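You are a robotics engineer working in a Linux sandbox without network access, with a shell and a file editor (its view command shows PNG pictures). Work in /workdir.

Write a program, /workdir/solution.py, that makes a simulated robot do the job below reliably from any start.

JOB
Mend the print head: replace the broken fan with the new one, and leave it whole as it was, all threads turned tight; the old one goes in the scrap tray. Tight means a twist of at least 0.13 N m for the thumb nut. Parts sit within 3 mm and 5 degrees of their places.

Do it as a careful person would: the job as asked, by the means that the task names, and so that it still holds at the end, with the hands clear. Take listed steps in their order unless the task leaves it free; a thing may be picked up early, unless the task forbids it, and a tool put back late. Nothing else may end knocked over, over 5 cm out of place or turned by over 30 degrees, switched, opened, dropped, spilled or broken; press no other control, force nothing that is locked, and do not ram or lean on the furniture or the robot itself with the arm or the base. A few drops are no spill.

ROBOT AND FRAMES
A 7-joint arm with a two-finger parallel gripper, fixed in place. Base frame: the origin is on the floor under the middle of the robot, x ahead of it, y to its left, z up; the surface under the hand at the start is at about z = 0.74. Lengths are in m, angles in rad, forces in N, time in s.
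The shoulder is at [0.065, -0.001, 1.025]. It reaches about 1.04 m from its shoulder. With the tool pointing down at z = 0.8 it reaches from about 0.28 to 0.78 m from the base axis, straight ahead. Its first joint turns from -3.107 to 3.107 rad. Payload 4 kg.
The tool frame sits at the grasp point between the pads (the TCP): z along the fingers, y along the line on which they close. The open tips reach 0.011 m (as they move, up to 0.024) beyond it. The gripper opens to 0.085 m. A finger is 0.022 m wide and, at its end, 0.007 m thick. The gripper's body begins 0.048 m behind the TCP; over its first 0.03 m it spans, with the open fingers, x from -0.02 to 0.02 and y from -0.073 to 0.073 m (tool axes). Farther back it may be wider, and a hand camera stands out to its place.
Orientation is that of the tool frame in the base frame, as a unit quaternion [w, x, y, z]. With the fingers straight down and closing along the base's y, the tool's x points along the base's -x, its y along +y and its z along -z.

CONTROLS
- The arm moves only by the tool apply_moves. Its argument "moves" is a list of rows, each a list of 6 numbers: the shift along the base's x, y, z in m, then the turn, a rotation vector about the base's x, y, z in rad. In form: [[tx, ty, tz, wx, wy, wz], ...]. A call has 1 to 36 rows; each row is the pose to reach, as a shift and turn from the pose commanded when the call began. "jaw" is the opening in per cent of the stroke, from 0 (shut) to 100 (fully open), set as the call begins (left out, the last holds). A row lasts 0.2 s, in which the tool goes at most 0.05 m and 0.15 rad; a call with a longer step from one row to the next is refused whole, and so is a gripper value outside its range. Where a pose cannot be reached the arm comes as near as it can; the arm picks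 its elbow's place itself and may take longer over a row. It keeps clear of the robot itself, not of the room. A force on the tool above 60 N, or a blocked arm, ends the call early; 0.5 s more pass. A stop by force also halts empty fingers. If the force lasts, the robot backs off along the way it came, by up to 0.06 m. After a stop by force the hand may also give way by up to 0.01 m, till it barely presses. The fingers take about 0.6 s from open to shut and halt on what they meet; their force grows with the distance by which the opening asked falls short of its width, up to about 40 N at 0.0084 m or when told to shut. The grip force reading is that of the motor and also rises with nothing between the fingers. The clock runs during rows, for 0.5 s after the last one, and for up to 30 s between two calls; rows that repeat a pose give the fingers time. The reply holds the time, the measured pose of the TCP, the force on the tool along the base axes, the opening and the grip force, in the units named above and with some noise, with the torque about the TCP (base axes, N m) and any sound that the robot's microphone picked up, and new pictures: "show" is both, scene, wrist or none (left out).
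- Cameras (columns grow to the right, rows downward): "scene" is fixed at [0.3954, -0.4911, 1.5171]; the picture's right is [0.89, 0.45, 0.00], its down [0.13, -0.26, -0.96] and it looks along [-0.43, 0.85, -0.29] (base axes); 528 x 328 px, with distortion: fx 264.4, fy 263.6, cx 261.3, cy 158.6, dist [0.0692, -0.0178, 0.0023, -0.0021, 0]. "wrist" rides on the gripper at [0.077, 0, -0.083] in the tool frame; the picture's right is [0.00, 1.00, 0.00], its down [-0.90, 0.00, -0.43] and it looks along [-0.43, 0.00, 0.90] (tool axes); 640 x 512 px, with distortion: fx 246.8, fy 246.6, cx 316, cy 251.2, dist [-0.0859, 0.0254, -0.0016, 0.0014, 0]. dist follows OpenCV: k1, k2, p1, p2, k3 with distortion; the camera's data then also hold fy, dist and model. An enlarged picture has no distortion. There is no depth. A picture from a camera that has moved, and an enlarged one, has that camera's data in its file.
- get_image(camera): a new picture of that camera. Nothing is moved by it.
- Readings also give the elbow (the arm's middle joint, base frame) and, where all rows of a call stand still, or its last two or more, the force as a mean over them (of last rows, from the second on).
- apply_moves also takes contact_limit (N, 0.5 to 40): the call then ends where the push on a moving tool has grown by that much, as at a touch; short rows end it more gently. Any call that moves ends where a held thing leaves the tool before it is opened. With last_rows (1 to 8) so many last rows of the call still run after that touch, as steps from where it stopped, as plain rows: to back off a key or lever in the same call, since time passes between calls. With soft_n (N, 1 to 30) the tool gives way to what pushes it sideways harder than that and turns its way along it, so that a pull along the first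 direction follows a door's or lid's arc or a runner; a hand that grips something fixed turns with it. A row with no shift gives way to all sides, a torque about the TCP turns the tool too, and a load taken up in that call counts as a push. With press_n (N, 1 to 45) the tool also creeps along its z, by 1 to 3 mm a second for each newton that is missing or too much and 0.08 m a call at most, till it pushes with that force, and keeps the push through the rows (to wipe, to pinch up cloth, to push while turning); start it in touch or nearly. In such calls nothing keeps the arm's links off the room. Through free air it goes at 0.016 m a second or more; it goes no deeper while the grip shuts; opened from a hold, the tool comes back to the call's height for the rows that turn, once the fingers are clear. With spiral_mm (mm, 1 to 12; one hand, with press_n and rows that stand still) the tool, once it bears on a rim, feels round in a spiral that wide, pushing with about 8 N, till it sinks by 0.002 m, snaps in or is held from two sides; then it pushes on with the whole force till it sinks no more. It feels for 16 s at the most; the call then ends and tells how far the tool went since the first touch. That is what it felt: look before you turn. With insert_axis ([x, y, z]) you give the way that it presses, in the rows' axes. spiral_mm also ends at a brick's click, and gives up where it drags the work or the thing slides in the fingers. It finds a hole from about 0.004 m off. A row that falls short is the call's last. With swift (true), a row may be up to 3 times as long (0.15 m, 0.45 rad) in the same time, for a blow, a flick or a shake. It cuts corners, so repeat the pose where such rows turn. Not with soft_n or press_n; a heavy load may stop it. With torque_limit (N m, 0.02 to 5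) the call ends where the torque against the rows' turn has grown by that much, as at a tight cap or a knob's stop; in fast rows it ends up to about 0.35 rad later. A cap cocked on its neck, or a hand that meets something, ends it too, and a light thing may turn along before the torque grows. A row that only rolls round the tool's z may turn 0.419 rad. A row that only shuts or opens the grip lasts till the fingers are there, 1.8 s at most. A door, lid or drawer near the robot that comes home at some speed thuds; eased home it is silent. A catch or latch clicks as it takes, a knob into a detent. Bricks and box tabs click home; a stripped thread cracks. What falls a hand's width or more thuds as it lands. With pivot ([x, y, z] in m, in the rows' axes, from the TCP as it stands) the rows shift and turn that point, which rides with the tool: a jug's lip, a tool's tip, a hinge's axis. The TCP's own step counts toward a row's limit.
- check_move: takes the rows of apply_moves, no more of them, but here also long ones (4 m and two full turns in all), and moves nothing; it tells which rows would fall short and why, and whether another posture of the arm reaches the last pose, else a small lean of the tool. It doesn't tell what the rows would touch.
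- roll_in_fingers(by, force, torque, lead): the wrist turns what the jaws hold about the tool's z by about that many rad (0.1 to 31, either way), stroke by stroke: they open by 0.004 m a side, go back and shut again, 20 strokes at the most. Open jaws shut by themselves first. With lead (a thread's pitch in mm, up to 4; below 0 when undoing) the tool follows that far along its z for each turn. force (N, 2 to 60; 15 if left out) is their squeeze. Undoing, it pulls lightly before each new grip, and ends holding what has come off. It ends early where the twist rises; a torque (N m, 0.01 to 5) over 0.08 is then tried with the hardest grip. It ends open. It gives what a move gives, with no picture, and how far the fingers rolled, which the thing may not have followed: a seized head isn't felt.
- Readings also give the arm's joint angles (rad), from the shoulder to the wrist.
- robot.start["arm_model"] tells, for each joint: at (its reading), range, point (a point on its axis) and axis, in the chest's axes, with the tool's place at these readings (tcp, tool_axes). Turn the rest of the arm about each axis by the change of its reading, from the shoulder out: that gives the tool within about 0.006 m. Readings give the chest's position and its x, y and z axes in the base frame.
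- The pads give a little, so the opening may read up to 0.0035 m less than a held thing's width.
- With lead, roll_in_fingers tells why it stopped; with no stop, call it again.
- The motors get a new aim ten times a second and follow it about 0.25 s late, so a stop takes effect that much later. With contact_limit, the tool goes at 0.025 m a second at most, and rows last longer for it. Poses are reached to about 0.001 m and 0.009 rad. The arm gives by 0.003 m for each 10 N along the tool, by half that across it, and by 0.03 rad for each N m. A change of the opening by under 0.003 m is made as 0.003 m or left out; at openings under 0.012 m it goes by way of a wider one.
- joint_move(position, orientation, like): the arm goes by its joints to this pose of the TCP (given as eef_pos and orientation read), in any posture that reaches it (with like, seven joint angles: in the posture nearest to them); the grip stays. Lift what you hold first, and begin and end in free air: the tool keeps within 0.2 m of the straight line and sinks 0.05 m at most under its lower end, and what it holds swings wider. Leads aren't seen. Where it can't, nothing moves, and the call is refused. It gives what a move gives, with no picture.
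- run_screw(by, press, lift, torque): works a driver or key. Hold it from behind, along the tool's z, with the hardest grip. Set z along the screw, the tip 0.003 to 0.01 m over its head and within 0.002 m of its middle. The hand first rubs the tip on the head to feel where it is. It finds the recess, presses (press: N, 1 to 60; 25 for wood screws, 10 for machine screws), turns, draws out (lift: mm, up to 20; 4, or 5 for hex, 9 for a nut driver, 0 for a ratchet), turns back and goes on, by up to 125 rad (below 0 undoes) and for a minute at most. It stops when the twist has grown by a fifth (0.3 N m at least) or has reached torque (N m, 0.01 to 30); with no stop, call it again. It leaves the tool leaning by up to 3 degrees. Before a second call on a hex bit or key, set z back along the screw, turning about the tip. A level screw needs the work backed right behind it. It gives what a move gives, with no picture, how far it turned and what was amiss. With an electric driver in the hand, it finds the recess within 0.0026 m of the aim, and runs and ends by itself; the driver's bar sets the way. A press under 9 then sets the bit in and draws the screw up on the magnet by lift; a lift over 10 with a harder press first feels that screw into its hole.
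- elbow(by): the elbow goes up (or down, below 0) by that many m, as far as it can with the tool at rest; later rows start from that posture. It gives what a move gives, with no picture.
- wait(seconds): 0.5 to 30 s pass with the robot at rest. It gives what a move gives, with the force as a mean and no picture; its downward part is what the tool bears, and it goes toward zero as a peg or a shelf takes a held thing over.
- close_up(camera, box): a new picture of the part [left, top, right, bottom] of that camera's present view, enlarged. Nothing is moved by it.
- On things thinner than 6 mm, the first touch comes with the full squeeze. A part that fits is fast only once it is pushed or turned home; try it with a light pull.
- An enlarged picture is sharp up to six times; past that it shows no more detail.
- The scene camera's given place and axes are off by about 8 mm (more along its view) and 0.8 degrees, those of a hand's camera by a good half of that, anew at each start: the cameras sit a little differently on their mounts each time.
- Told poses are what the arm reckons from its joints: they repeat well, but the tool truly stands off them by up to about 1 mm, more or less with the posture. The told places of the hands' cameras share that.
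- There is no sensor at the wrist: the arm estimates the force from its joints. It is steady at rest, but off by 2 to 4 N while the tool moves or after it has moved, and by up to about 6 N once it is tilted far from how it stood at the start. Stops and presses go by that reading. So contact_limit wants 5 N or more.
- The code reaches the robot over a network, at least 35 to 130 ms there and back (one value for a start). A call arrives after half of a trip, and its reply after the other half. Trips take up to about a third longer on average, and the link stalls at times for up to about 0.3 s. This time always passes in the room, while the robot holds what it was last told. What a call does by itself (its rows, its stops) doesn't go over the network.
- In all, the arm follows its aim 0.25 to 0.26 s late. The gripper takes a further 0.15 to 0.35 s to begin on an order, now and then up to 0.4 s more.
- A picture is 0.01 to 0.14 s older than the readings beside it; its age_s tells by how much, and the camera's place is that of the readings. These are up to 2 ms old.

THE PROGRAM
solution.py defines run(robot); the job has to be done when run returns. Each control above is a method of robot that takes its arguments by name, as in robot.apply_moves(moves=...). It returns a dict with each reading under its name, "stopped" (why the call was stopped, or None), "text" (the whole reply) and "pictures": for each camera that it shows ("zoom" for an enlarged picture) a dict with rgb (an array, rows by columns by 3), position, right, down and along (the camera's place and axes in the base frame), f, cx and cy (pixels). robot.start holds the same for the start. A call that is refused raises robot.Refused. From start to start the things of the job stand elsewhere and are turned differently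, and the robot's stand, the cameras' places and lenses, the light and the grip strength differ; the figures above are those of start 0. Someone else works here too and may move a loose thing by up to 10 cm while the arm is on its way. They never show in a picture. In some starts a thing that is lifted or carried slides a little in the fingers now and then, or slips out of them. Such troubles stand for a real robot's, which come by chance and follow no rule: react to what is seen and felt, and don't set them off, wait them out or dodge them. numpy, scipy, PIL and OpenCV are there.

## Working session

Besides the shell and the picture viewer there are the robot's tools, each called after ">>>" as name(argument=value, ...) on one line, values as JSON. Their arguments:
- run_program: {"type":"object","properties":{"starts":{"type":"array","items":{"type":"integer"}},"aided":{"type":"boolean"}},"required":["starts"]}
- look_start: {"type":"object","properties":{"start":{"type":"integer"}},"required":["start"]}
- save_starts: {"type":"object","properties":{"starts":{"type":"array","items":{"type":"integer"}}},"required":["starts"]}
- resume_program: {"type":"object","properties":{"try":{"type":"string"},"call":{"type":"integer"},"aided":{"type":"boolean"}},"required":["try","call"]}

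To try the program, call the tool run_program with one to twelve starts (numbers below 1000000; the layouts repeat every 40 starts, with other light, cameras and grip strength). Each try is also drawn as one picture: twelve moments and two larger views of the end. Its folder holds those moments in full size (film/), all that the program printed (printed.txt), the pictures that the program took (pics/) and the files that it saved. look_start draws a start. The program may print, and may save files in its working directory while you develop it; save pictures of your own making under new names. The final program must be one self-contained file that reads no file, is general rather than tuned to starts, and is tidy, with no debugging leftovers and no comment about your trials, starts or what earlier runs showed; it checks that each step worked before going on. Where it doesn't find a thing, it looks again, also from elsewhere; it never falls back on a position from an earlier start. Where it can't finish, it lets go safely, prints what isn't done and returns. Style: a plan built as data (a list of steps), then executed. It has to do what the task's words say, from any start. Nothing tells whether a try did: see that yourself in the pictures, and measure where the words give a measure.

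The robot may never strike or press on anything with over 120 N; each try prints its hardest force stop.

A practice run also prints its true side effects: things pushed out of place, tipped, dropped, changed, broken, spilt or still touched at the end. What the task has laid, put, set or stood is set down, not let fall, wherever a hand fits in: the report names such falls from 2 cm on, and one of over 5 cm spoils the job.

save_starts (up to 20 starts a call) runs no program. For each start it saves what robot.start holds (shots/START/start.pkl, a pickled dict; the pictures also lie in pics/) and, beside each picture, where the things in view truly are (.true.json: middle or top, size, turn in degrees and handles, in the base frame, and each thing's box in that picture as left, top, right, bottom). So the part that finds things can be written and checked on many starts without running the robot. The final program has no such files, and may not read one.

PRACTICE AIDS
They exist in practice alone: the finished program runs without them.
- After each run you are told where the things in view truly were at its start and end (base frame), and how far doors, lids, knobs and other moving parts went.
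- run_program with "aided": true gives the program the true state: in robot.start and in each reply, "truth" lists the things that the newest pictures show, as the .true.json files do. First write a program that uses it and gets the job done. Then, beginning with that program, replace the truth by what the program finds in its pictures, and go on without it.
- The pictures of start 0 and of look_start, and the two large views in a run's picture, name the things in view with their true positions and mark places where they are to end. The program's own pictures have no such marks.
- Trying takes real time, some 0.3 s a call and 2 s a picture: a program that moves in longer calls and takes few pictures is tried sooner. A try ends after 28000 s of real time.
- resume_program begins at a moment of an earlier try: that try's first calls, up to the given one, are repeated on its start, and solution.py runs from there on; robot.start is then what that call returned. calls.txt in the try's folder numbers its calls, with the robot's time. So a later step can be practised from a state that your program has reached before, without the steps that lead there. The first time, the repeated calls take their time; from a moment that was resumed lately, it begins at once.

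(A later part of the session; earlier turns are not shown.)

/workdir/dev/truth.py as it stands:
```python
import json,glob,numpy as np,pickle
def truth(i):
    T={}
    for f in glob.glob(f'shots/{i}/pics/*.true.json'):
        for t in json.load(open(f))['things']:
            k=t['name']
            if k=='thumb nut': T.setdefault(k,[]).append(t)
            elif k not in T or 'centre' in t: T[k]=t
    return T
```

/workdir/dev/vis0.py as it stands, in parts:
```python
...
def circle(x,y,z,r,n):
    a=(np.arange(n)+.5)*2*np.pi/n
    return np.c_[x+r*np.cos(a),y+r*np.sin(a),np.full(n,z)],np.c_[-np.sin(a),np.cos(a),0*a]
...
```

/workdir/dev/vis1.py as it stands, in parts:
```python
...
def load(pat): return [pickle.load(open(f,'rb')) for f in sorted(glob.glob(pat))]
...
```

```bash
cd /workdir; for r in 008 009; do echo == $r; sed -n '/^def run/,$p' runs/${r}_start0/solution.py; cut -c1-420 runs/${r}_start0/printed.txt | tail -22; done; echo; grep -n "stopped" runs/007_start0/printed.txt | cut -c1-600 | head; python3 - <<'E'
import pickle
print({tuple(pickle.load(open(f'/workdir/shots/{i}/start.pkl','rb'))['chest position']) for i in range(40)})
E
```

```text
== 008
def run(robot):
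    a = Arm(robot)
    N = np.array([0.4101-0.0283,0.3536,0.816])
    hA=np.radians(-135); hB=np.radians(-225)
    print(sh(robot.start))
    for tq in (0.05,0.1,0.15,0.2,0.3,0.5,1.0):
        a.go(N+[0,0,0.0135], down(hA), jaw=32, v=False); a.go(N+[0,0,0.0135], down(hA), v=False)
        r=robot.roll_in_fingers(by=1.3,force=40,torque=tq,lead=0.8)
        print(tq, sh(r)); a.last=r; a.sync()
        print(nut(robot.get_image(camera='wrist')))
t=325.5 p=[0.3811, 0.3538, 0.8305] q=[-0.001, 0.924, 0.382, 0.0] j7=-0.991 F=[0.2, 0.9, 0.6] T=[-0.07, -0.03, 0.01] w=0.0269 
0.05 t=339.1 p=[0.3815, 0.3533, 0.829] q=[-0.002, 0.927, 0.375, 0.003] j7=-1.002 F=[1.0, 1.2, -0.4] T=[-0.16, 0.08, 0.01] w=0.0292 fingers rolled: 0.017 | strokes: 2 | stopped: the twist at the wrist rose to the torque asked for
[([0.382, 0.354, 0.809], 43.0, 0)]
0.1 t=353.6 p=[0.382, 0.3544, 0.8304] q=[0.002, 0.955, 0.298, 0.005] j7=-1.148 F=[1.7, 0.7, -0.9] T=[-0.12, 0.18, -0.04] w=0.0292 fingers rolled: 0.035 | strokes: 2 | stopped: the twist at the wrist rose to the torque asked for
[([0.382, 0.354, 0.809], 32.0, 0)]
0.15 t=368.4 p=[0.3816, 0.3538, 0.8295] q=[0.0, 0.944, 0.331, -0.001] j7=-1.061 F=[0.0, 0.8, 0.3] T=[-0.12, -0.03, -0.1] w=0.0296 fingers rolled: 0.035 | strokes: 2 | stopped: the twist at the wrist rose to the torque asked for
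[([0.382, 0.354, 0.809], 25.0, 0)]
0.2 t=383.1 p=[0.3814, 0.3537, 0.8297] q=[0.0, 0.957, 0.289, 0.0] j7=-1.131 F=[0.6, 1.4, 0.0] T=[-0.07, 0.03, 0.02] w=0.0309 fingers rolled: 0.035 | strokes: 2 | stopped: the twist at the wrist rose to the torque asked for
[([0.382, 0.354, 0.809], 11.0, 0)]
0.3 t=398.2 p=[0.3822, 0.3542, 0.8302] q=[-0.001, 0.977, 0.211, 0.001] j7=-1.265 F=[0.9, 1.4, -0.6] T=[-0.19, 0.04, 0.03] w=0.0292 fingers rolled: 0.297 | strokes: 2 | stopped: the twist at the wrist rose to the torque asked for
[([0.382, 0.354, 0.809], -10.0, 0)]
0.5 t=409.0 p=[0.3822, 0.3537, 0.8292] q=[0.001, 0.967, -0.254, 0.0] j7=-1.684 F=[1.0, 1.1, -0.9] T=[-0.12, 0.06, -0.04] w=0.0309 fingers rolled: 1.292 | strokes: 2
[([0.382, 0.354, 0.809], -16.0, 0)]
1.0 t=420.6 p=[0.3816, 0.354, 0.8292] q=[-0.001, 0.967, -0.255, -0.001] j7=-1.491 F=[0.7, 0.8, -0.8] T=[-0.13, 0.08, -0.03] w=0.0296 fingers rolled: 1.292 | strokes: 2
[([0.382, 0.354, 0.809], -17.0, 0)]
== 009
def run(robot):
    rng=np.random.default_rng(0)
    st=dict(p=np.array(robot.start['eef_pos']),R=down(0))
    def go(p=None,R=None,step=0.04,hold=1,tag='',**kw):
        p=st['p'] if p is None else np.array(p,float); R=st['R'] if R is None else R
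        d=p-st['p']; w=Rot.from_matrix(R@st['R'].T).as_rotvec()
        n=int(max(1,np.ceil(np.linalg.norm(d)/step),np.ceil(np.linalg.norm(w)/0.14)))
        rows=[[float(x) for x in np.r_[d,w]*min(1,(i+1)/n)] for i in range(n+hold)]
        r=robot.apply_moves(moves=rows,**kw); st.update(p=p,R=R)
        e=np.array(r['eef_pos'])-p
        print(tag,'t',r['time'],'d',np.round(d*1e3,1),'err',np.round(e*1e3,1),np.round(Rot.from_matrix(quat_R(r['orientation'])@R.T).as_rotvec()*1e3),r['joint angles'],r['ft_force'],r['stopped'])
        return np.array(r['eef_pos'])
    N=np.array([0.30,0.50,0.85])
    go(N+[0,0,0.1],down(-1.5)); go(N,down(-2.2))
    for k in range(3): go(hold=5,tag='hold')
    for k in range(6):
        T=N+rng.uniform(-0.02,0.02,3)
        m=go(T,tag='NEW')
        for j in range(4):
            m=go(st['p']+(T-m)*(1.0 if k<3 else 0.6),tag='  corr'); print('     true err',np.round((m-T)*1e3,1))
    for k in range(3):
        T=N+rng.uniform(-0.02,0.02,3)
        go(T,tag='NEW')
        for j in range(4): go(st['p']-[0,0,0.003],step=0.001 if k else 0.003,tag='  desc')
    for j in range(8): go(st['p']+[0.0003,0,0],tag='  x+')
    for j in range(8): go(st['p']-[0.0003,0,0],tag='  x-')
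  desc t 53.1 d [ 0.  0. -3.] err [ 0.3 -0.  -0.5] [-4.  3.  3.] [1.377, 0.794, 0.412, 1.395, -0.34, 1.026, 0.047] [0.9, 1.1, -0.1] None
NEW t 54.1 d [ 19.6 -11.5  26. ] err [ 0.6 -0.3 -0.6] [-1.  2.  3.] [1.339, 0.754, 0.417, 1.377, -0.321, 1.079, 0.075] [0.7, 0.2, 0.0] None
  desc t 55.6 d [ 0.  0. -3.] err [ 0.8 -0.  -0.2] [-4.  3.  3.] [1.337, 0.759, 0.415, 1.379, -0.321, 1.075, 0.075] [1.0, -0.1, 0.1] None
  desc t 57.3 d [ 0.  0. -3.] err [ 0.7 -0.  -0.6] [-4.  3.  3.] [1.337, 0.763, 0.414, 1.382, -0.323, 1.066, 0.077] [0.8, 0.5, 0.4] None
  desc t 58.9 d [ 0.  0. -3.] err [ 0.8 -0.2 -0.5] [-4.  3.  3.] [1.335, 0.766, 0.412, 1.386, -0.323, 1.059, 0.077] [0.7, 0.0, 0.4] None
  desc t 60.6 d [ 0.  0. -3.] err [ 0.8 -0.2 -0.4] [-4.  3.  3.] [1.335, 0.77, 0.41, 1.389, -0.325, 1.052, 0.079] [0.9, -0.1, -0.3] None
  x+ t 61.5 d [0.3 0.  0. ] err [ 0.6 -0.1 -0.1] [-4.  3.  3.] [1.335, 0.77, 0.41, 1.389, -0.325, 1.052, 0.079] [0.9, -0.1, -0.2] None
  x+ t 62.5 d [0.3 0.  0. ] err [ 0.3 -0.1 -0.2] [-4.  3.  3.] [1.335, 0.77, 0.41, 1.389, -0.325, 1.052, 0.079] [0.9, -0.2, -0.2] None
  x+ t 63.5 d [0.3 0.  0. ] err [-0.  -0.1 -0.2] [-4.  3.  3.] [1.335, 0.77, 0.41, 1.389, -0.325, 1.052, 0.079] [0.9, -0.1, -0.3] None
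  x+ t 64.5 d [0.3 0.  0. ] err [ 0.8  0.4 -0.2] [-4.  3.  3.] [1.333, 0.771, 0.41, 1.384, -0.325, 1.054, 0.079] [0.8, -0.1, -0.3] None
  x+ t 65.5 d [0.3 0.  0. ] err [ 0.5 -0.1 -0.3] [-1.  2.  3.] [1.332, 0.77, 0.41, 1.388, -0.325, 1.054, 0.08] [1.1, -0.6, -0.3] None
  x+ t 66.4 d [0.3 0.  0. ] err [ 0.1 -0.1 -0.6] [-4.  3.  3.] [1.332, 0.771, 0.41, 1.388, -0.325, 1.054, 0.08] [1.1, -0.7, -0.3] None
  x+ t 67.4 d [0.3 0.  0. ] err [-0.2 -0.1 -0.5] [-4.  3.  3.] [1.332, 0.771, 0.41, 1.388, -0.325, 1.054, 0.08] [1.1, -0.6, -0.3] None
  x+ t 68.4 d [0.3 0.  0. ] err [ 0.8 -0.5 -0.8] [-4.  3.  3.] [1.33, 0.771, 0.408, 1.386, -0.325, 1.054, 0.082] [1.3, -1.2, -0.2] None
  x- t 69.3 d [-0.3  0.   0. ] err [ 1.1 -0.5 -0.8] [-4.  3.  3.] [1.33, 0.771, 0.408, 1.386, -0.325, 1.054, 0.082] [1.3, -1.2, -0.2] None
  x- t 70.3 d [-0.3  0.   0. ] err [ 0.1 -0.  -0.2] [-4.  3.  3.] [1.332, 0.77, 0.408, 1.388, -0.325, 1.054, 0.079] [1.2, -1.7, -0.4] None
  x- t 71.3 d [-0.3  0.   0. ] err [ 0.4 -0.  -0.2] [-4.  3.  3.] [1.332, 0.77, 0.408, 1.388, -0.325, 1.054, 0.079] [1.3, -1.7, -0.4] None
  x- t 72.3 d [-0.3  0.   0. ] err [ 0.7 -0.  -0.2] [-4.  3.  3.] [1.332, 0.77, 0.408, 1.388, -0.325, 1.054, 0.079] [1.2, -1.7, -0.4] None
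  x- t 73.3 d [-0.3  0.   0. ] err [ 1.  -0.  -0.2] [-4.  3.  3.] [1.332, 0.77, 0.408, 1.388, -0.325, 1.054, 0.079] [1.3, -1.7, -0.5] None
  x- t 74.2 d [-0.3  0.   0. ] err [ 0.3 -0.3 -0.2] [-4.  3.  3.] [1.333, 0.768, 0.408, 1.389, -0.323, 1.052, 0.079] [0.7, -1.6, -0.1] None
  x- t 75.2 d [-0.3  0.   0. ] err [ 0.7 -0.3 -0.3] [-4.  3.  3.] [1.333, 0.77, 0.408, 1.389, -0.323, 1.052, 0.079] [0.7, -1.6, -0.2] None
  x- t 76.2 d [-0.3  0.   0. ] err [ 1.  -0.3 -0.3] [-4.  3.  3.] [1.333, 0.77, 0.408, 1.389, -0.323, 1.052, 0.079] [0.6, -1.6, -0.2] None

1:go [0.3818 0.3536 0.856 ] err mm [-0.1  0.7  0.1] [-0.001 -0.007  0.   ] time: 176.1 | eef_pos: [0.3817, 0.3543, 0.8561] | orientation: [0.002, 0.924, 0.383, 0.003] | ft_force: [-0.8, 0.8, -0.6] | ft_torque: [-0.1, -0.17, -0.12] | grip_width: 0.0191 | finger_force: 39.6 | joint angles: [0.592, 0.644, -0.379, 1.667, 0.298, 0.887, -0.305]  ||  stopped=None
2:go [0.3818 0.3536 0.846 ] err mm [-0.1 -0.9 -0.1] [0.002 0.005 0.   ] time: 177.1 | eef_pos: [0.3817, 0.3527, 0.8459] | orientation: [-0.002, 0.924, 0.383, -0.002] | ft_force: [0.1, 1.3, 0.5] | ft_torque: [-0.14, -0.1, 0.15] | grip_width: 0.0191 | finger_force: 40.0 | joint angles: [0.581, 0.661, -0.38, 1.676, 0.297, 0.864, -0.298]  ||  stopped=None
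3:go [0.3818 0.3536 0.846 ] err mm [0.6 0.7 0.1] [-0.004  0.     0.   ] time: 178.0 | eef_pos: [0.3824, 0.3543, 0.8461] | orientation: [0.002, 0.924, 0.383, -0.001] | ft_force: [1.1, 1.7, -0.1] | ft_torque: [-0.24, 0.06, 0.05] | grip_width: 0.0191 | finger_force: 39.9 | joint angles: [0.593, 0.665, -0.374, 1.667, 0.302, 0.871, -0.305]  ||  stopped=None
4:go [0.3818 0.3536 0.828 ] err mm [-0.   0.   6.5] [ 0.002 -0.004 -0.001] time: 181.8 | eef_pos: [0.3818, 0.3536, 0.8345] | orientation: [0.0, 0.924, 0.382, 0.002] | ft_force: [0.5, 1.7, 0.3] | ft_torque: [-0.14, -0.03, 0.12] | grip_width: 0.0191 | finger_force: 40.1 | joint angles: [0.597, 0.677, -0.365, 1.689, 0.311, 0.829, -0.316]  || stopped in row 15: the force on the tool changed by as much as was asked; the commanded pose now lies on the row's line, as far along as the tool got stopped=stopped in row 15: the force on the tool changed by as much as was asked; the commanded pose now lies
{(0.0, 0.0, 1.0247), (0.0002, 0.0002, 1.0249), (-0.0001, 0.0002, 1.0248), (0.0002, 0.0001, 1.025), (-0.0002, -0.0001, 1.0247), (0.0002, -0.0001, 1.0248), (-0.0, -0.0001, 1.0247), (-0.0001, -0.0001, 1.0247), (0.0001, 0.0, 1.0248), (0.0, 0.0, 1.0246), (-0.0002, 0.0001, 1.0248), (-0.0, 0.0001, 1.0248), (0.0001, 0.0, 1.0247), (0.0001, -0.0001, 1.0248), (-0.0003, 0.0, 1.0249), (0.0, 0.0, 1.0249), (0.0, 0.0001, 1.0247), (-0.0002, -0.0, 1.0248), (0.0001, 0.0, 1.0246), (0.0001, 0.0003, 1.0248), (-0.0001, -0.0, 1.0248), (0.0001, -0.0001, 1.0247), (-0.0, -0.0, 1.0248), (0.0002, 0.0, 1.0249), (0.0001, 0.0001, 1.0248), (0.0, -0.0001, 1.0248), (-0.0001, -0.0001, 1.0248)}
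```

```bash
mkdir -p /workdir/src; cd /workdir; cat > src/a_vision.py <<'E'
"""Replaces the print head's broken fan with the new one.

Everything is found with the wrist camera, by fitting the outlines of the parts
to its pictures. The job itself is the list PLAN at the end of the file.

A part's frame has its origin in the middle of its underside. The head's frame
has its origin on the bench under the fan, with y toward the motor. The hand's
frame sits at the TCP, with z up along the fingers and x away from the camera.
"""
from collections import namedtuple

import cv2
import numpy as np
from scipy import ndimage
from scipy.optimize import least_squares
from scipy.spatial.transform import Rotation

MM = 1e-3
QUARTER = np.pi / 2
UP = np.array([0.0, 0.0, 1.0])
BENCH_HEIGHT = 0.74


class Trouble(Exception):
    """An attempt went wrong in a way that another attempt may mend."""


class Failure(Exception):
    """The job cannot go on."""


# ---------------------------------------------------------------- geometry

def rotation(vector):
    return cv2.Rodrigues(np.asarray(vector, float))[0]


def nearest(angle, to, period=2 * np.pi):
    """The angle, shifted by whole periods to lie nearest to another."""
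    return angle + period * round((to - angle) / period)


def apart(a, b):
    """Horizontal distance between points."""
    return np.linalg.norm((np.asarray(a) - b)[..., :2], axis=-1)


def grid(xs, ys, zs=(0.0,)):
    return np.stack(np.meshgrid(xs, ys, zs, indexing="ij"), -1).reshape(-1, 3)


def spread(half, step):
    count = int(round(half / step))
    return np.arange(-count, count + 1) * step


class Pose:
    def __init__(self, p, R):
        self.p, self.R = np.array(p, float), R

    @classmethod
    def of(cls, x=0.0, y=0.0, z=0.0, yaw=0.0, pitch=0.0, roll=0.0):
        return cls([x, y, z], Rotation.from_euler("ZYX", [yaw, pitch, roll]).as_matrix())

    @property
    def yaw(self):
        return np.arctan2(-self.R[0, 1], self.R[1, 1])

    @property
    def tilt(self):
        return np.arccos(np.clip(self.R[2, 2], -1, 1))

    def __call__(self, points):
        return np.asarray(points) @ self.R.T + self.p

    def __mul__(self, other):
        return Pose(self(other.p), self.R @ other.R)

    def local(self, points):
        return (np.asarray(points) - self.p) @ self.R

    def inverse(self):
        return Pose(-self.p @ self.R, self.R.T)

    def shifted(self, shift):
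        return Pose(self.p + shift, self.R)

    def raised(self, height):
        return self.shifted(UP * height)

    def turned(self, vector, about):
        R = rotation(vector)
        return Pose(about + R @ (self.p - about), R @ self.R)

    def nudged(self, twist):
        """Shifted and turned a little along and about its own axes."""
        return self * Pose(twist[:3], rotation(twist[3:]))


def behind(eye, points, boxes):
    """Which points the boxes (x0, x1, y0, y1, z0, z1) hide from the eye."""
    hidden = np.zeros(len(points), bool)
    rays = eye - points
    rays[abs(rays) < 1e-9] = 1e-9
    for box in boxes:
        a, b = (box[0::2] - points) / rays, (box[1::2] - points) / rays
        enter, leave = np.minimum(a, b).max(1), np.maximum(a, b).min(1)
        hidden |= (enter < leave) & (enter < 1) & (leave > 0.004)
    return hidden


# ------------------------------------------------------------------ shapes

# Directions in log colour in which a thing exceeds its surroundings.
DARK = np.array([-0.5, -0.5, -0.5])
TEAL = np.array([-0.7, 0.7, 0.0])
RED = np.array([1.0, -1.0, 0.0])
WARM = np.array([0.7, 0.0, -0.7])

# A convex piece of a shape; face is 1 or -1 if it shows only from above or from below.
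Piece = namedtuple("Piece", "corners cue samples face")
Shape = namedtuple("Shape", "pieces centre radius symmetry cue")


def slab(x0, x1, y0, y1, rounding, levels, cue, samples, face=0):
    """A prism on a rounded rectangle, given in mm."""
    angles = (np.arange(32) + 0.5) * np.pi / 16
    cos, sin = np.cos(angles), np.sin(angles)
    x = np.where(cos > 0, x1 - rounding, x0 + rounding) + 1.004 * rounding * cos
    y = np.where(sin > 0, y1 - rounding, y0 + rounding) + 1.004 * rounding * sin
    corners = np.vstack([np.c_[x, y, np.full(32, z)] for z in levels])
    return Piece(corners * MM, cue, samples, face)


def disc(x, y, r, levels, cue, samples, face=0):
    return slab(x - r, x + r, y - r, y + r, r, levels, cue, samples, face)


def holes(level, face):
    return [disc(x, y, 2.4, [level], DARK, 8, face) for x in (-20, 20) for y in (-20, 20)]


HEAD = Shape(
    [slab(-75.2, 75.2, -75.1, 90.2, 8, [0.5, 16], WARM, 80),
     slab(-39.9, 39.9, -34.9, 79.9, 6, [20.5, 23], RED, 70),
     *[disc(x, y, 3.9, [19.5, 21], -WARM, 10) for x in (-63, 63) for y in (-62.8, 78)],
     *[disc(x, y, 2.7, [25, 26], DARK, 10) for x in (-33, 33) for y in (-27, 70)]],
    np.array([0, 7.5, 18]) * MM, 90 * MM, 1, WARM)
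TRAY = Shape([slab(-65, 65, -55, 55, 7, [1, 27], RED, 100)], UP * 14 * MM, 65 * MM, 2, RED)
NUT = Shape(
    [disc(0, 0, 9.74, [4, 13], DARK, 48), disc(0, 0, 2.4, [13.2], DARK, 14, 1)],
    UP * 8 * MM, 10 * MM, 0, DARK)
GUARD = Shape(
    [slab(-25.4, 25.4, -25.4, 25.4, 3.5, [0.8, 4], TEAL, 100)],
    UP * 3 * MM, 28 * MM, 4, TEAL)
NEW_FAN = Shape(
    [slab(-25, 25, -25, 25, 3.4, [0.6, 15], DARK, 72),
     disc(0, 0, 9.56, [15], -DARK, 28, 1), *holes(15, 1)],
    UP * 7.5 * MM, 28 * MM, 4, DARK)
OLD_FAN = Shape(
    [disc(0, 0, 23.3, [15], DARK, 40, 1), disc(0, 0, 9.56, [15], -DARK, 28, 1), *holes(15, 1)],
    UP * 7.5 * MM, 28 * MM, 4, WARM)

# The tall parts of the head, which hide its board and plate: fan stack, motor, hot end.
HEAD_BOXES = np.array([[-26, 26, -26, 26, 27, 63], [-22, 22, 36, 80, 27, 48],
                       [-12, 12, -54, -26, 27, 44], [-30, -10, -30, -10, 64, 76],
                       [10, 30, 10, 30, 64, 76]]) * MM


def tip_depth(width):
    """How far the fingertips reach beyond the TCP at an opening."""
    return np.interp(width, [0.021, 0.036, 0.051, 0.068, 0.085],
                     [0.0239, 0.0228, 0.0205, 0.0166, 0.0108])


def hand_boxes(width):
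    """The gripper as boxes in the hand's frame."""
    y, z = width / 2, -tip_depth(width)
    left = np.array([[-0.0115, 0.0115, y + 0.001, y + 0.008, z, z + 0.04],
                     [-0.009, 0.009, y + 0.007, y + 0.018, z + 0.004, z + 0.04],
                     [-0.02, 0.02, y + 0.001, y + 0.035, z + 0.036, 0.08]])
    right = left[:, [0, 1, 3, 2, 4, 5]] * [1, 1, -1, -1, 1, 1]
    return np.vstack([left, right, [[-0.03, 0.04, -0.045, 0.045, 0.045, 0.2]]])


# ------------------------------------------------------------------ vision

class View:
    """A picture, its camera, and the things (pose, boxes) that block its sight."""

    def __init__(self, picture, mount, blockers):
        u, _, vt = np.linalg.svd(np.c_[picture["right"], picture["down"], picture["along"]])
        self.told = Pose(picture["position"], u @ vt)
        self.camera = self.told.nudged(mount)
        self.focal = np.array([picture["f"], picture.get("fy", picture["f"])])
        self.middle = np.array([picture["cx"], picture["cy"]])
        self.distortion = np.array(picture.get("dist", np.zeros(5)), float)
        self.image = cv2.GaussianBlur(np.log(picture["rgb"].astype(np.float32) + 12), (0, 0), 0.8)
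        self.size = np.array(self.image.shape[1::-1])
        self.blockers = blockers

    def project(self, points):
        q = self.camera.local(points)
        depth = np.maximum(q[..., 2], 1e-3)
        x, y = q[..., 0] / depth, q[..., 1] / depth
        k1, k2, p1, p2, k3 = self.distortion
        r2 = np.minimum(x * x + y * y, 5.0)
        radial = 1 + r2 * (k1 + r2 * (k2 + r2 * k3))
        u = x * radial + 2 * p1 * x * y + p2 * (r2 + 2 * x * x)
        v = y * radial + 2 * p2 * x * y + p1 * (r2 + 2 * y * y)
        return np.stack([u, v], -1) * self.focal + self.middle

    def scale(self, point):
        """Pixels per metre at a point."""
        return self.focal[0] / max(self.camera.local(point)[2], 0.03)

    def sees(self, points):
        pixels = self.project(points)
        seen = (pixels > 3).all(1) & (pixels < self.size - 4).all(1)
        for pose, boxes in self.blockers:
            seen[seen] = ~behind(pose.local(self.camera.p), pose.local(points[seen]), boxes)
        return seen

    def colours(self, pixels):
        flat = pixels.reshape(-1, 2).astype(np.float32)
        rows = np.pad(flat, ((0, -len(flat) % 1024), (0, 0))).reshape(-1, 1024, 2)
        values = cv2.remap(self.image, rows, None, cv2.INTER_LINEAR,
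                           borderMode=cv2.BORDER_REPLICATE)
        return values.reshape(-1, 3)[:len(flat)].reshape(*pixels.shape[:-1], 3)


def outline(view, shape, pose):
    """Visible points of a shape's outline, their outward normals in the picture, their cues."""
    eye = pose.local(view.camera.p)
    parts = [np.zeros((0, 8))]
    for corners, cue, samples, face in shape.pieces:
        sight = eye - corners.mean(0)
        if face and face * sight[2] < 0.3 * np.linalg.norm(sight):
            continue
        pixels = view.project(pose(corners))
        loop = cv2.convexHull(pixels.astype(np.float32), returnPoints=False)[:, 0]
        loop = np.r_[loop, loop[0]]
        sides = np.diff(pixels[loop], axis=0)
        lengths = np.linalg.norm(sides, axis=1) + 1e-9
        ends = np.cumsum(lengths)
        along = (np.arange(samples) + 0.5) / samples * ends[-1]
        k = np.searchsorted(ends, along)
        back = ((ends[k] - along) / lengths[k])[:, None]
        points = corners[loop[k + 1]] * (1 - back) + corners[loop[k]] * back
        normals = sides[k][:, ::-1] * [1, -1] / lengths[k, None]
        parts.append(np.c_[points, normals, np.tile(cue, (samples, 1))])
    table = np.vstack(parts)
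    table = table[view.sees(pose(table[:, :3]))]
    return table[:, :3], table[:, 3:5], table[:, 5:]


def search_step(shape):
    return 2 * MM + shape.radius / 20


def seek(view, shape, poses, shifts):
    """Among the poses, each with all shifts, the one whose outline has most contrast."""
    best = (-1.0, poses[0])
    least = 0.4 * sum(piece.samples for piece in shape.pieces)
    for pose in poses:
        points, normals, cues = outline(view, shape, pose)
        if len(points) < 8:
            continue
        gap = normals * max(1.5, 0.7 * search_step(shape) * view.scale(pose.p))
        pixels = view.project(pose(points) + shifts[:, None])
        contrast = ((view.colours(pixels - gap) - view.colours(pixels + gap)) * cues).sum(-1)
        scores = np.clip(contrast, -0.1, 0.35).sum(1) / max(len(points), least)
        if scores.max() > best[0]:
            best = (scores.max(), pose.shifted(shifts[scores.argmax()]))
    return best


def find_edges(view, pixels, normals, cues, reach):
    """Offset to the best edge along each normal, and that edge's strength from 0 to 1."""
    offsets = np.arange(-reach - 2, reach + 3.0)
    lines = pixels[:, None] + offsets[:, None] * normals[:, None]
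    aside = (normals[:, ::-1] * [1.2, -1.2])[:, None]
    colours = sum(view.colours(lines + k * aside) for k in (-1, 0, 1)) / 3
    profile = (colours * cues[:, None]).sum(-1)
    slope = profile[:, :-2] - profile[:, 2:]
    left, middle, right = slope[:, :-2], slope[:, 1:-1], slope[:, 2:]
    offsets = offsets[2:-2]
    merit = np.where((middle >= left) & (middle > right), middle, 0)
    k = (merit * np.exp(-0.5 * (offsets / reach) ** 2)).argmax(1)
    a, b, c, strength = (m[np.arange(len(k)), k] for m in (left, middle, right, merit))
    fraction = np.clip(0.5 * (a - c) / np.minimum(a - 2 * b + c, -1e-6), -0.5, 0.5)
    return offsets[k] + fraction, np.where(strength > 0.04, np.minimum(strength / 0.2, 1), 0)


def fit(view, shape, start, doubt, axes=np.eye(3)):
    """Refines a pose whose six doubts lie along and about the axes.

    Returns it with the share of its outline that lies on edges of the picture.
    """
    centre = start(shape.centre)
    scale = view.scale(centre)

    def posed(x):
        twist = x * doubt
        return start.turned(axes @ twist[3:], centre).shifted(axes @ twist[:3])

    x = np.zeros(6)
    for narrowing in (1.2, 0.8, 0.5, 0.3, 0.25, 0.25):
        reach = max(2, int(narrowing * search_step(shape) * scale))
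        points, normals, cues = outline(view, shape, posed(x))
        if len(points) < 12:
            return start, 0.0
        pixels = view.project(posed(x)(points))
        offsets, strength = find_edges(view, pixels, normals, cues, reach)
        edges = pixels + normals * offsets[:, None]

        def misses(x):
            return ((view.project(posed(x)(points)) - edges) * normals).sum(1)

        miss = misses(x)
        slopes = np.column_stack([(misses(x + 0.01 * e) - miss) / 0.01 for e in np.eye(6)])
        step, weight = np.zeros(6), strength
        for _ in range(5):
            step = np.linalg.solve(slopes.T * weight @ slopes + np.eye(6),
                                   -slopes.T * weight @ miss - x)
            weight = strength / (1 + ((miss + slopes @ step) / max(0.8, reach / 5)) ** 2)
        x = x + step
    agree = (abs(misses(x)) < max(1.0, 0.5 * MM * scale)) & (strength > 0.3)
    least = 0.3 * sum(piece.samples for piece in shape.pieces)
    return posed(x), agree.sum() / max(len(points), least)


def headings(shape):
    """The turns about the vertical that a search has to try."""
    if not shape.symmetry:
        return [0.0]
    return np.arange(0, 2 * np.pi / shape.symmetry, 1.3 * search_step(shape) / shape.radius)


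def blobs(view, shape, level, count):
    """Places at a height where the picture shows a patch of the shape's colour and size."""
    cell = max(2.5 * MM, shape.radius / 10)
    axis = spread(0.6, cell)
    points = grid(axis, axis) + [*view.camera.p[:2], level]
    seen = view.sees(points).reshape(len(axis), -1)
    values = (view.colours(view.project(points)) @ shape.cue).reshape(seen.shape)

    def mean(radius):
        weight, total = (cv2.GaussianBlur(m.astype(np.float32), (0, 0), radius / cell)
                         for m in (seen, values * seen))
        return total / (weight + 0.02)

    response = (mean(0.55 * shape.radius) - mean(1.4 * shape.radius)) * seen
    peaks = response == ndimage.maximum_filter(response, int(1.5 * shape.radius / cell))
    found = np.flatnonzero(peaks & (response > 0.02))
    return points[found[np.argsort(-response.ravel()[found])][:count]]
E
cat > dev/common.py <<'E'
import sys,pickle,glob,time; sys.path[:0]=['/workdir/src','/workdir/dev']
import numpy as np, cv2
np.set_printoptions(precision=2,suppress=True,linewidth=170)
from truth import truth
def mont(ims,cols,sc=1,out='pics/a.png'):
    ims=list(ims)
    while len(ims)%cols: ims.append(0*ims[0])
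    cv2.imwrite(out,cv2.resize(np.vstack([np.hstack(ims[i:i+cols]) for i in range(0,len(ims),cols)]),None,fx=sc,fy=sc,interpolation=cv2.INTER_AREA))
def bgr(v): return np.clip(np.exp(v.image)-12,0,255).astype(np.uint8)[:,:,::-1].copy()
def dots(im,uv,col=(0,0,255),r=16):
    for q in uv: cv2.circle(im,tuple(np.int32(np.clip(q,-1e4,1e4)*16)),r,col,-1,cv2.LINE_AA,4)
    return im
def handof(S,r):
    q=r['orientation']; return S.Pose(r['eef_pos'],S.Rotation.from_quat([*q[1:],q[0]]).as_matrix()@np.diag([-1.,1,-1]))
E
cat > dev/t6.py <<'E'
from common import *
import a_vision as S
from a_vision import *
for i in range(40):
    s=pickle.load(open(f'shots/{i}/start.pkl','rb')); T=truth(i)
    v=View(s['pictures']['wrist'],np.zeros(6),[(handof(S,s),hand_boxes(s['grip_width']))])
    o=f'{i:2d} '
    for name,sh in (('fan guard',HEAD),('new fan',NEW_FAN),('scrap tray',TRAY)):
        t0=time.time(); c=np.array(T[name].get('centre',T[name].get('top'))); c[2]=0.74
        R=[]
        for b in blobs(v,sh,0.74+sh.centre[2],6):
            ax=spread(0.3*sh.radius,search_step(sh))
            ps=[Pose.of(*b,yaw)*Pose.of(*-sh.centre) for yaw in headings(sh)]
            R.append(seek(v,sh,ps,grid(ax,ax)))
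        R.sort(key=lambda r:-r[0])
        p,q=fit(v,sh,R[0][1],np.array([.01,.01,.001,.005,.005,.2]))
        ok=apart(p.p,c)<0.015; dy=np.degrees(nearest(p.yaw-np.radians(T[name]['yaw']),0,2*np.pi/sh.symmetry))
        o+=f"| {'ok ' if ok else 'BAD' if v.sees(c[None]+UP*.01)[0] else '---'} {R[0][0]:.2f} {R[1][0] if len(R)>1 else 0:.2f} q={q:.2f} dy={dy:4.0f} {time.time()-t0:.1f}s "
    print(o)
E
python3 dev/t6.py
```

```text
 0 | ok  0.15 0.13 q=0.63 dy=  -0 1.1s | BAD 0.15 0.14 q=0.41 dy= -34 0.2s | ok  0.35 0.10 q=0.77 dy=  -0 0.2s 
 1 | --- 0.14 0.05 q=0.36 dy=-180 0.8s | --- 0.21 0.14 q=0.33 dy= -29 0.2s | ok  0.35 0.07 q=0.98 dy=  -0 0.2s 
 2 | ok  0.24 0.13 q=0.80 dy=   1 1.0s | ok  0.27 0.21 q=0.79 dy=   0 0.2s | ok  0.35 0.14 q=0.86 dy=   0 0.2s 
 3 | ok  0.19 0.13 q=0.81 dy=   0 1.0s | ok  0.25 0.17 q=0.36 dy= -13 0.2s | ok  0.32 0.14 q=0.78 dy=   1 0.2s 
 4 | ok  0.21 0.11 q=0.80 dy=   0 1.0s | BAD 0.29 0.24 q=0.82 dy= -12 0.2s | --- 0.10 0.10 q=0.41 dy= -68 0.2s 
 5 | ok  0.18 0.13 q=0.69 dy=   1 0.9s | ok  0.23 0.22 q=0.80 dy=   0 0.2s | ok  0.35 0.10 q=0.68 dy=   0 0.2s 
 6 | --- 0.14 0.11 q=0.23 dy=  23 1.0s | ok  0.25 0.12 q=0.61 dy=   2 0.2s | ok  0.35 0.15 q=0.62 dy=  -0 0.2s 
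 7 | ok  0.16 0.10 q=0.64 dy=   0 1.0s | --- 0.20 0.15 q=0.38 dy=   8 0.2s | BAD 0.14 0.12 q=0.36 dy=   2 0.2s 
 8 | ok  0.19 0.13 q=0.72 dy=  -0 1.0s | BAD 0.20 0.19 q=0.35 dy=   6 0.2s | --- 0.13 0.11 q=0.53 dy=  76 0.2s 
 9 | ok  0.22 0.13 q=0.78 dy=  -0 1.1s | BAD 0.23 0.22 q=0.46 dy=  10 0.2s | ok  0.34 0.11 q=0.71 dy=   0 0.2s 
10 | BAD 0.15 0.12 q=0.20 dy=  83 1.2s | ok  0.30 0.16 q=0.70 dy=   1 0.2s | ok  0.35 0.09 q=0.44 dy=   1 0.2s 
11 | ok  0.19 0.13 q=0.84 dy=  -0 1.1s | --- 0.20 0.16 q=0.35 dy=  13 0.2s | ok  0.32 0.12 q=0.89 dy=  -1 0.2s 
12 | ok  0.16 0.13 q=0.64 dy=  -0 1.0s | ok  0.24 0.19 q=0.34 dy=  14 0.2s | ok  0.34 0.15 q=0.82 dy=   1 0.2s 
13 | ok  0.24 0.11 q=0.90 dy=   0 1.3s | --- 0.19 0.16 q=0.37 dy= -21 0.2s | --- 0.13 0.12 q=0.50 dy=  83 0.2s 
14 | ok  0.18 0.13 q=0.67 dy=  -1 1.3s | ok  0.31 0.19 q=0.75 dy=  -0 0.3s | ok  0.32 0.12 q=0.46 dy=  -0 0.2s 
15 | ok  0.21 0.14 q=0.86 dy=  -0 1.3s | --- 0.20 0.20 q=0.48 dy= -33 0.2s | ok  0.35 0.13 q=1.00 dy=  -1 0.2s 
16 | ok  0.20 0.13 q=0.64 dy=   0 1.0s | BAD 0.18 0.15 q=0.52 dy= -40 0.2s | ok  0.33 0.13 q=0.37 dy=   0 0.2s 
17 | ok  0.20 0.12 q=0.61 dy=  -1 0.9s | ok  0.28 0.15 q=0.60 dy=  -1 0.3s | ok  0.31 0.15 q=0.44 dy=   0 0.3s 
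18 | ok  0.21 0.13 q=0.87 dy=   0 0.9s | --- 0.16 0.16 q=0.41 dy=  -3 0.2s | ok  0.35 0.16 q=0.91 dy=  -1 0.2s 
19 | ok  0.18 0.13 q=0.76 dy=   0 1.1s | --- 0.31 0.22 q=0.81 dy=  -5 0.2s | ok  0.35 0.11 q=1.00 dy=   0 0.2s 
20 | ok  0.19 0.13 q=0.80 dy=   1 1.2s | ok  0.24 0.19 q=0.83 dy=   1 0.3s | ok  0.35 0.15 q=0.96 dy=   0 0.3s 
21 | ok  0.21 0.13 q=0.73 dy=   1 1.1s | --- 0.20 0.18 q=0.39 dy=  14 0.2s | BAD 0.35 0.15 q=0.97 dy=   1 0.2s 
22 | ok  0.17 0.12 q=0.75 dy=   0 1.1s | ok  0.22 0.20 q=0.79 dy=   0 0.2s | BAD 0.24 0.11 q=0.67 dy=   1 0.2s 
23 | ok  0.17 0.13 q=0.73 dy=  -0 1.1s | --- 0.23 0.21 q=0.81 dy=  26 0.2s | ok  0.35 0.14 q=0.64 dy=  -0 0.2s 
24 | ok  0.17 0.14 q=0.69 dy=   0 1.0s | ok  0.25 0.19 q=0.77 dy=   1 0.2s | ok  0.32 0.10 q=0.56 dy=   0 0.2s 
25 | ok  0.21 0.14 q=0.80 dy=   0 1.0s | --- 0.30 0.18 q=0.70 dy= -26 0.2s | BAD 0.22 0.09 q=0.43 dy=   3 0.2s 
26 | ok  0.21 0.13 q=0.87 dy=  -0 1.0s | --- 0.22 0.19 q=0.53 dy=  36 0.2s | ok  0.34 0.14 q=0.95 dy=  -1 0.2s 
27 | ok  0.24 0.13 q=0.79 dy=  -0 1.0s | ok  0.27 0.13 q=0.76 dy=   1 0.2s | ok  0.34 0.18 q=0.67 dy=   0 0.2s 
28 | ok  0.20 0.12 q=0.78 dy=   0 0.5s | --- 0.29 0.16 q=0.90 dy=  24 0.2s | --- 0.10 0.09 q=0.27 dy= -63 0.1s 
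29 | ok  0.19 0.14 q=0.73 dy=  -0 1.0s | --- 0.22 0.19 q=0.47 dy=  14 0.2s | ok  0.34 0.13 q=0.49 dy=  -0 0.2s 
30 | ok  0.20 0.09 q=0.74 dy=   1 1.0s | --- 0.28 0.20 q=0.82 dy=  14 0.2s | --- 0.11 0.09 q=0.49 dy=  11 0.2s 
31 | ok  0.22 0.13 q=0.86 dy=   0 1.0s | ok  0.28 0.18 q=0.89 dy=   0 0.2s | ok  0.35 0.14 q=0.94 dy=   0 0.2s 
32 | ok  0.21 0.12 q=0.72 dy=   0 1.0s | ok  0.25 0.17 q=0.76 dy=   0 0.2s | ok  0.30 0.11 q=0.70 dy=   0 0.2s 
33 | ok  0.21 0.13 q=0.81 dy=   0 0.9s | ok  0.25 0.19 q=0.70 dy=   1 0.2s | ok  0.29 0.15 q=0.30 dy= -18 0.2s 
34 | ok  0.14 0.12 q=0.64 dy=  -0 1.0s | ok  0.29 0.19 q=0.72 dy=  -1 0.2s | ok  0.35 0.10 q=0.79 dy=  -1 0.2s 
35 | BAD 0.13 0.09 q=0.24 dy= -28 0.9s | ok  0.24 0.17 q=0.74 dy=  -0 0.2s | ok  0.34 0.08 q=0.51 dy=  -0 0.2s 
36 | ok  0.16 0.08 q=0.69 dy=   0 1.0s | ok  0.29 0.18 q=0.81 dy=  -0 0.2s | --- 0.11 0.08 q=0.54 dy=  14 0.2s 
37 | ok  0.19 0.12 q=0.67 dy=  -0 1.0s | ok  0.26 0.24 q=0.55 dy=  -1 0.2s | ok  0.31 0.11 q=0.88 dy=  -0 0.2s 
38 | ok  0.18 0.12 q=0.62 dy=   1 1.0s | ok  0.19 0.18 q=0.50 dy= -25 0.2s | --- 0.13 0.12 q=0.43 dy= -10 0.2s 
39 | ok  0.22 0.12 q=0.81 dy=   0 1.0s | BAD 0.21 0.20 q=0.42 dy=  44 0.2s | --- 0.12 0.11 q=0.49 dy=  47 0.2s 
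```

```bash
cd /workdir; cat > dev/t7.py <<'E'
from common import *
import a_vision as S
from a_vision import *
ims=[]
for i in [2,4,5,7,8,9,11,13,14,16,17,19,22,27,30,33]:
    s=pickle.load(open(f'shots/{i}/start.pkl','rb')); T=truth(i)
    v=View(s['pictures']['wrist'],np.zeros(6),[(handof(S,s),hand_boxes(s['grip_width']))])
    g=T['fan guard']; H=Pose.of(*g['centre'][:2],0.74,np.radians(g['yaw']))
    xs=np.arange(-0.7,0.4,0.003); ys=np.arange(0.5,-0.3,-0.003)
    L=grid(xs,ys); P=H(L); seen=v.sees(P); c=v.colours(v.project(P))
    out=np.maximum(abs(L[:,0])-0.075,abs(L[:,1]-0.0075)-0.0825)
    mat=np.median(c[seen&(out>0.02)&(out<0.05)],0)
    d=c-mat; lum=d.mean(1); ch=np.linalg.norm(d-lum[:,None],axis=1)
    print(i,np.exp(mat)-12,mat-mat.mean())
    im=np.clip(np.exp(c)-12,0,255)[:,::-1]*seen[:,None]
    m=np.c_[np.clip(ch/0.3,0,1)*255,(ch<0.11)*(lum>-0.6)*(lum<0.45)*200,np.clip(lum*200+128,0,255)]*seen[:,None]
    f=lambda a:a.reshape(len(xs),len(ys),3).transpose(1,0,2).astype(np.uint8)
    ims.append(np.hstack([f(im),f(m)]))
mont(ims,3,0.75)
E
python3 dev/t7.py
```

```text
2 [116.36 122.83 124.01] [-0.04  0.01  0.02]
4 [127.83 136.4  136.43] [-0.04  0.02  0.02]
5 [86.78 90.43 91.29] [-0.03  0.01  0.02]
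7 [ 96.48 111.31 113.71] [-0.09  0.04  0.06]
8 [88.34 90.23 86.63] [-0.    0.02 -0.02]
9 [116.54 126.73 128.25] [-0.05  0.02  0.03]
11 [105.98 120.78 122.55] [-0.08  0.03  0.05]
13 [109.09 114.15 116.78] [-0.03  0.01  0.03]
14 [ 89.12 106.01 117.97] [-0.14  0.02  0.12]
16 [138.59 144.5  145.27] [-0.03  0.01  0.02]
17 [116.1  128.23 137.28] [-0.08  0.01  0.07]
19 [90.67 93.34 95.42] [-0.02  0.    0.02]
22 [100.21 116.19 125.45] [-0.11  0.02  0.09]
27 [121.68 127.67 130.06] [-0.03  0.01  0.03]
30 [ 93.31 103.66 109.38] [-0.08  0.02  0.06]
33 [113.11 121.91 128.35] [-0.06  0.01  0.05]
```

View /workdir/pics/a.png

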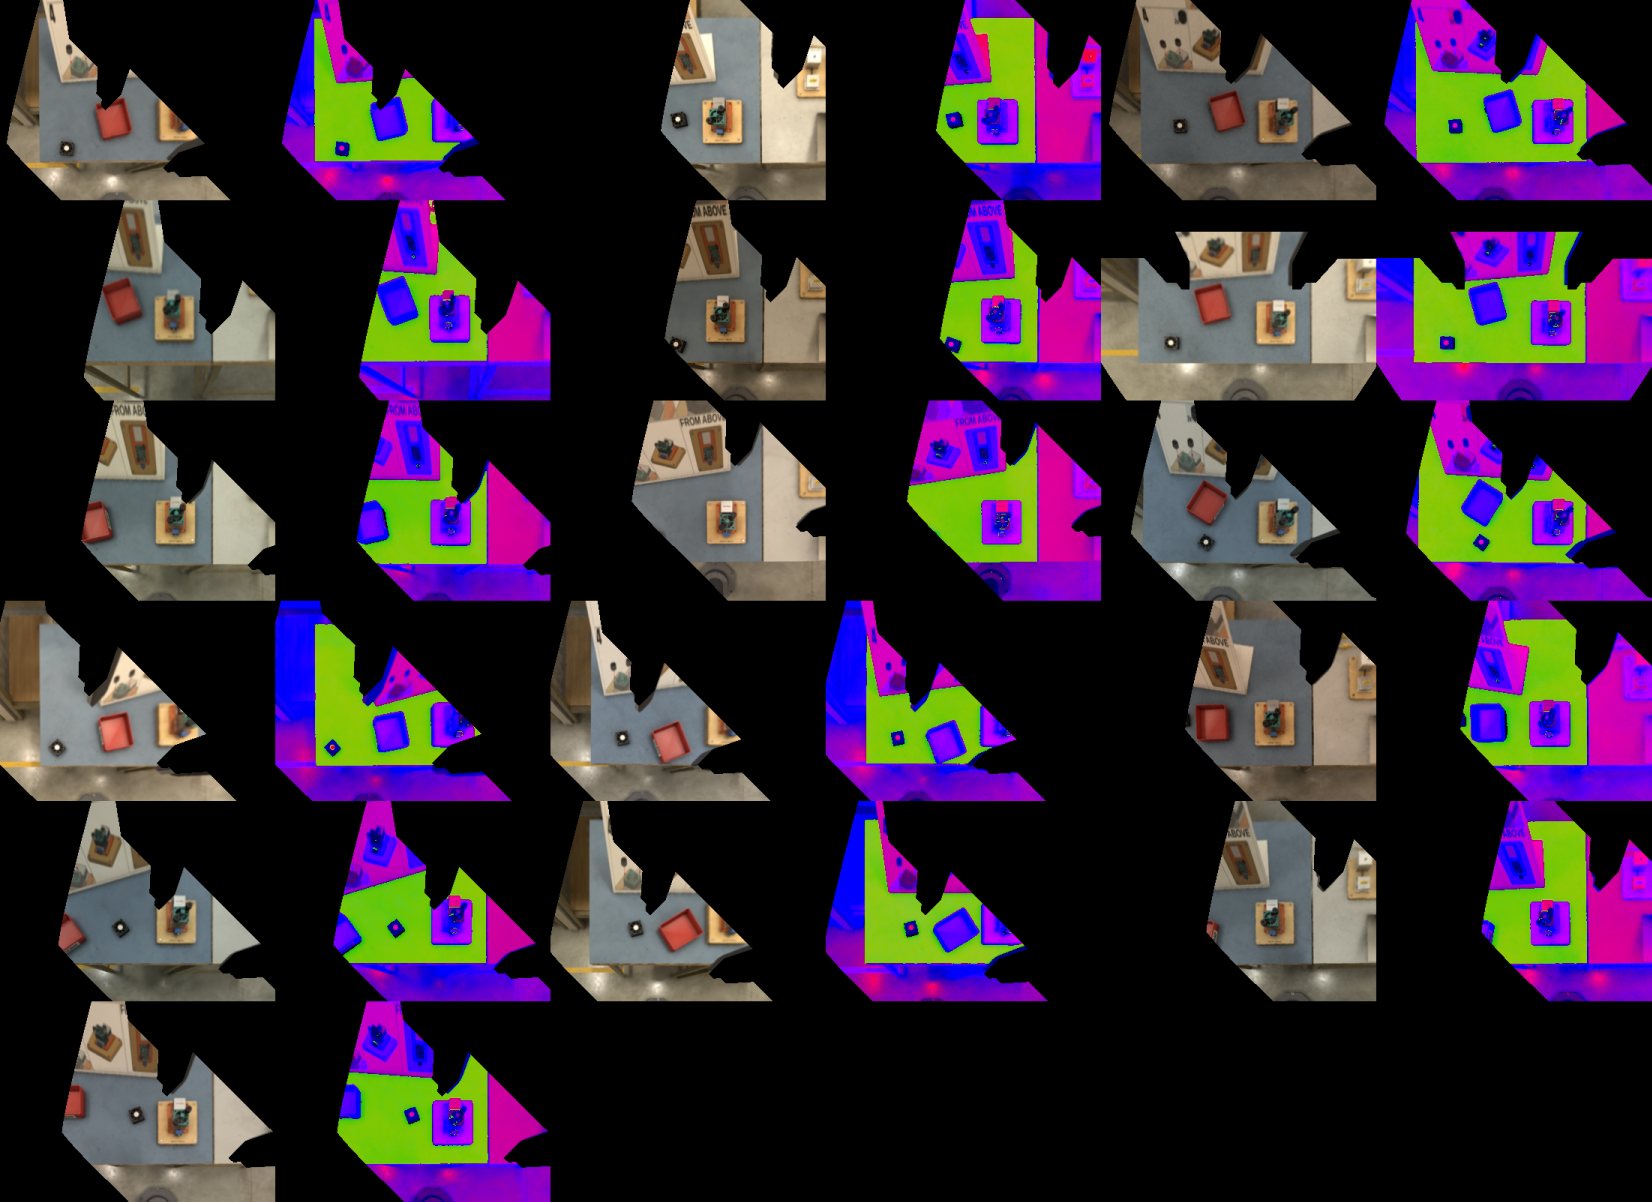

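```bash
cd /workdir; cat > dev/t8.py <<'E'
from common import *
import a_vision as S
from a_vision import *
m=np.array([-1.15,-3.82,1.28,2.16,1.34,-1.54])*MM
H=Pose.of(0.41012,0.35355,0.74,np.radians(-45)).nudged(np.array([-0.99,0.2,-0.74,0.09,0.08,-0.4])*MM)
def V(n):
    p=pickle.load(open(glob.glob(f'runs/010_start0/{n:03d}_*.pkl')[0],'rb')); v=View(p,m,[(handof(S,p['last']),hand_boxes(p['last']['grip_width']))]); v.pic=p; return v
ims=[]
for n,s in((31,-1),(31,1),(37,-1),(11,-1)):
    v=V(n); P=H(np.array([[s*20,s*20,z] for z in (68,70,72,74,76)])*MM); uv=v.project(P); c=uv[2].astype(int)
    im=cv2.resize(v.pic['rgb'][c[1]-32:c[1]+32,c[0]-40:c[0]+40,::-1],None,fx=8,fy=8,interpolation=cv2.INTER_CUBIC)
    ims.append(dots(im,(uv-c+[40,32]+.5)*8-.5,r=48))
for n in (27,28):
    v=V(n); t=[t for t in v.pic['truth'] if t['name']=='scrap tray'][0]; c=t.get('centre',t.get('top'))
    g=Pose.of(c[0],c[1],0.7393,np.radians(t['yaw'])); p,q=fit(v,TRAY,g,np.array([.01,.01,.001,.005,.005,.2])); print(g.local(p.p)*1e3,q)
    im=dots(bgr(v),v.project(p(outline(v,TRAY,p)[0])),(0,255,255))
    if n==28:
        t=[t for t in v.pic['truth'] if t['name']=='broken fan'][0]; g=Pose.of(*t['centre'][:2],0.7433,np.radians(t['yaw'])); p,q=fit(v,OLD_FAN,g,np.array([.01,.01,.001,.005,.005,.2])); print(g.local(p.p)*1e3,q)
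    ims.append(im)
for n in (23,24):
    v=V(n); g=H.raised(.044); p,q=fit(v,OLD_FAN,g,np.array([.01,.01,.003,.005,.005,.2])); print(g.local(p.p)*1e3,q)
    ims.append(dots(bgr(v),v.project(p(outline(v,OLD_FAN,p)[0]))))
v=V(25); g=handof(S,v.pic['last']).raised(-.0235); p,q=fit(v,OLD_FAN,g,np.array([.003,.003,.003,.05,.05,.05])); print(g.local(p.p)*1e3,q)
im=dots(bgr(v),v.project(p(outline(v,OLD_FAN,p)[0])))
U=grid(np.arange(-.05,.05,.002),np.arange(-.07,.07,.002)); U=handof(S,v.pic['last'])(U-UP*.06); dots(im,v.project(U[~v.sees(U)]),(0,255,0),8)
ims.append(im)
mont(ims,3,0.8)
E
python3 dev/t8.py
```

```text
[-0.45 -1.38  0.34] 0.9746835443037974
[-0.72 -1.27 -0.26] 0.9693877551020408
[-0.84 -0.69 -1.48] 0.72
[ 0.13 -2.52 -3.67] 0.7951807228915663
[ 1.1  -1.03 -4.08] 0.83
[ 0.99 -0.66 -1.71] 0.84
```

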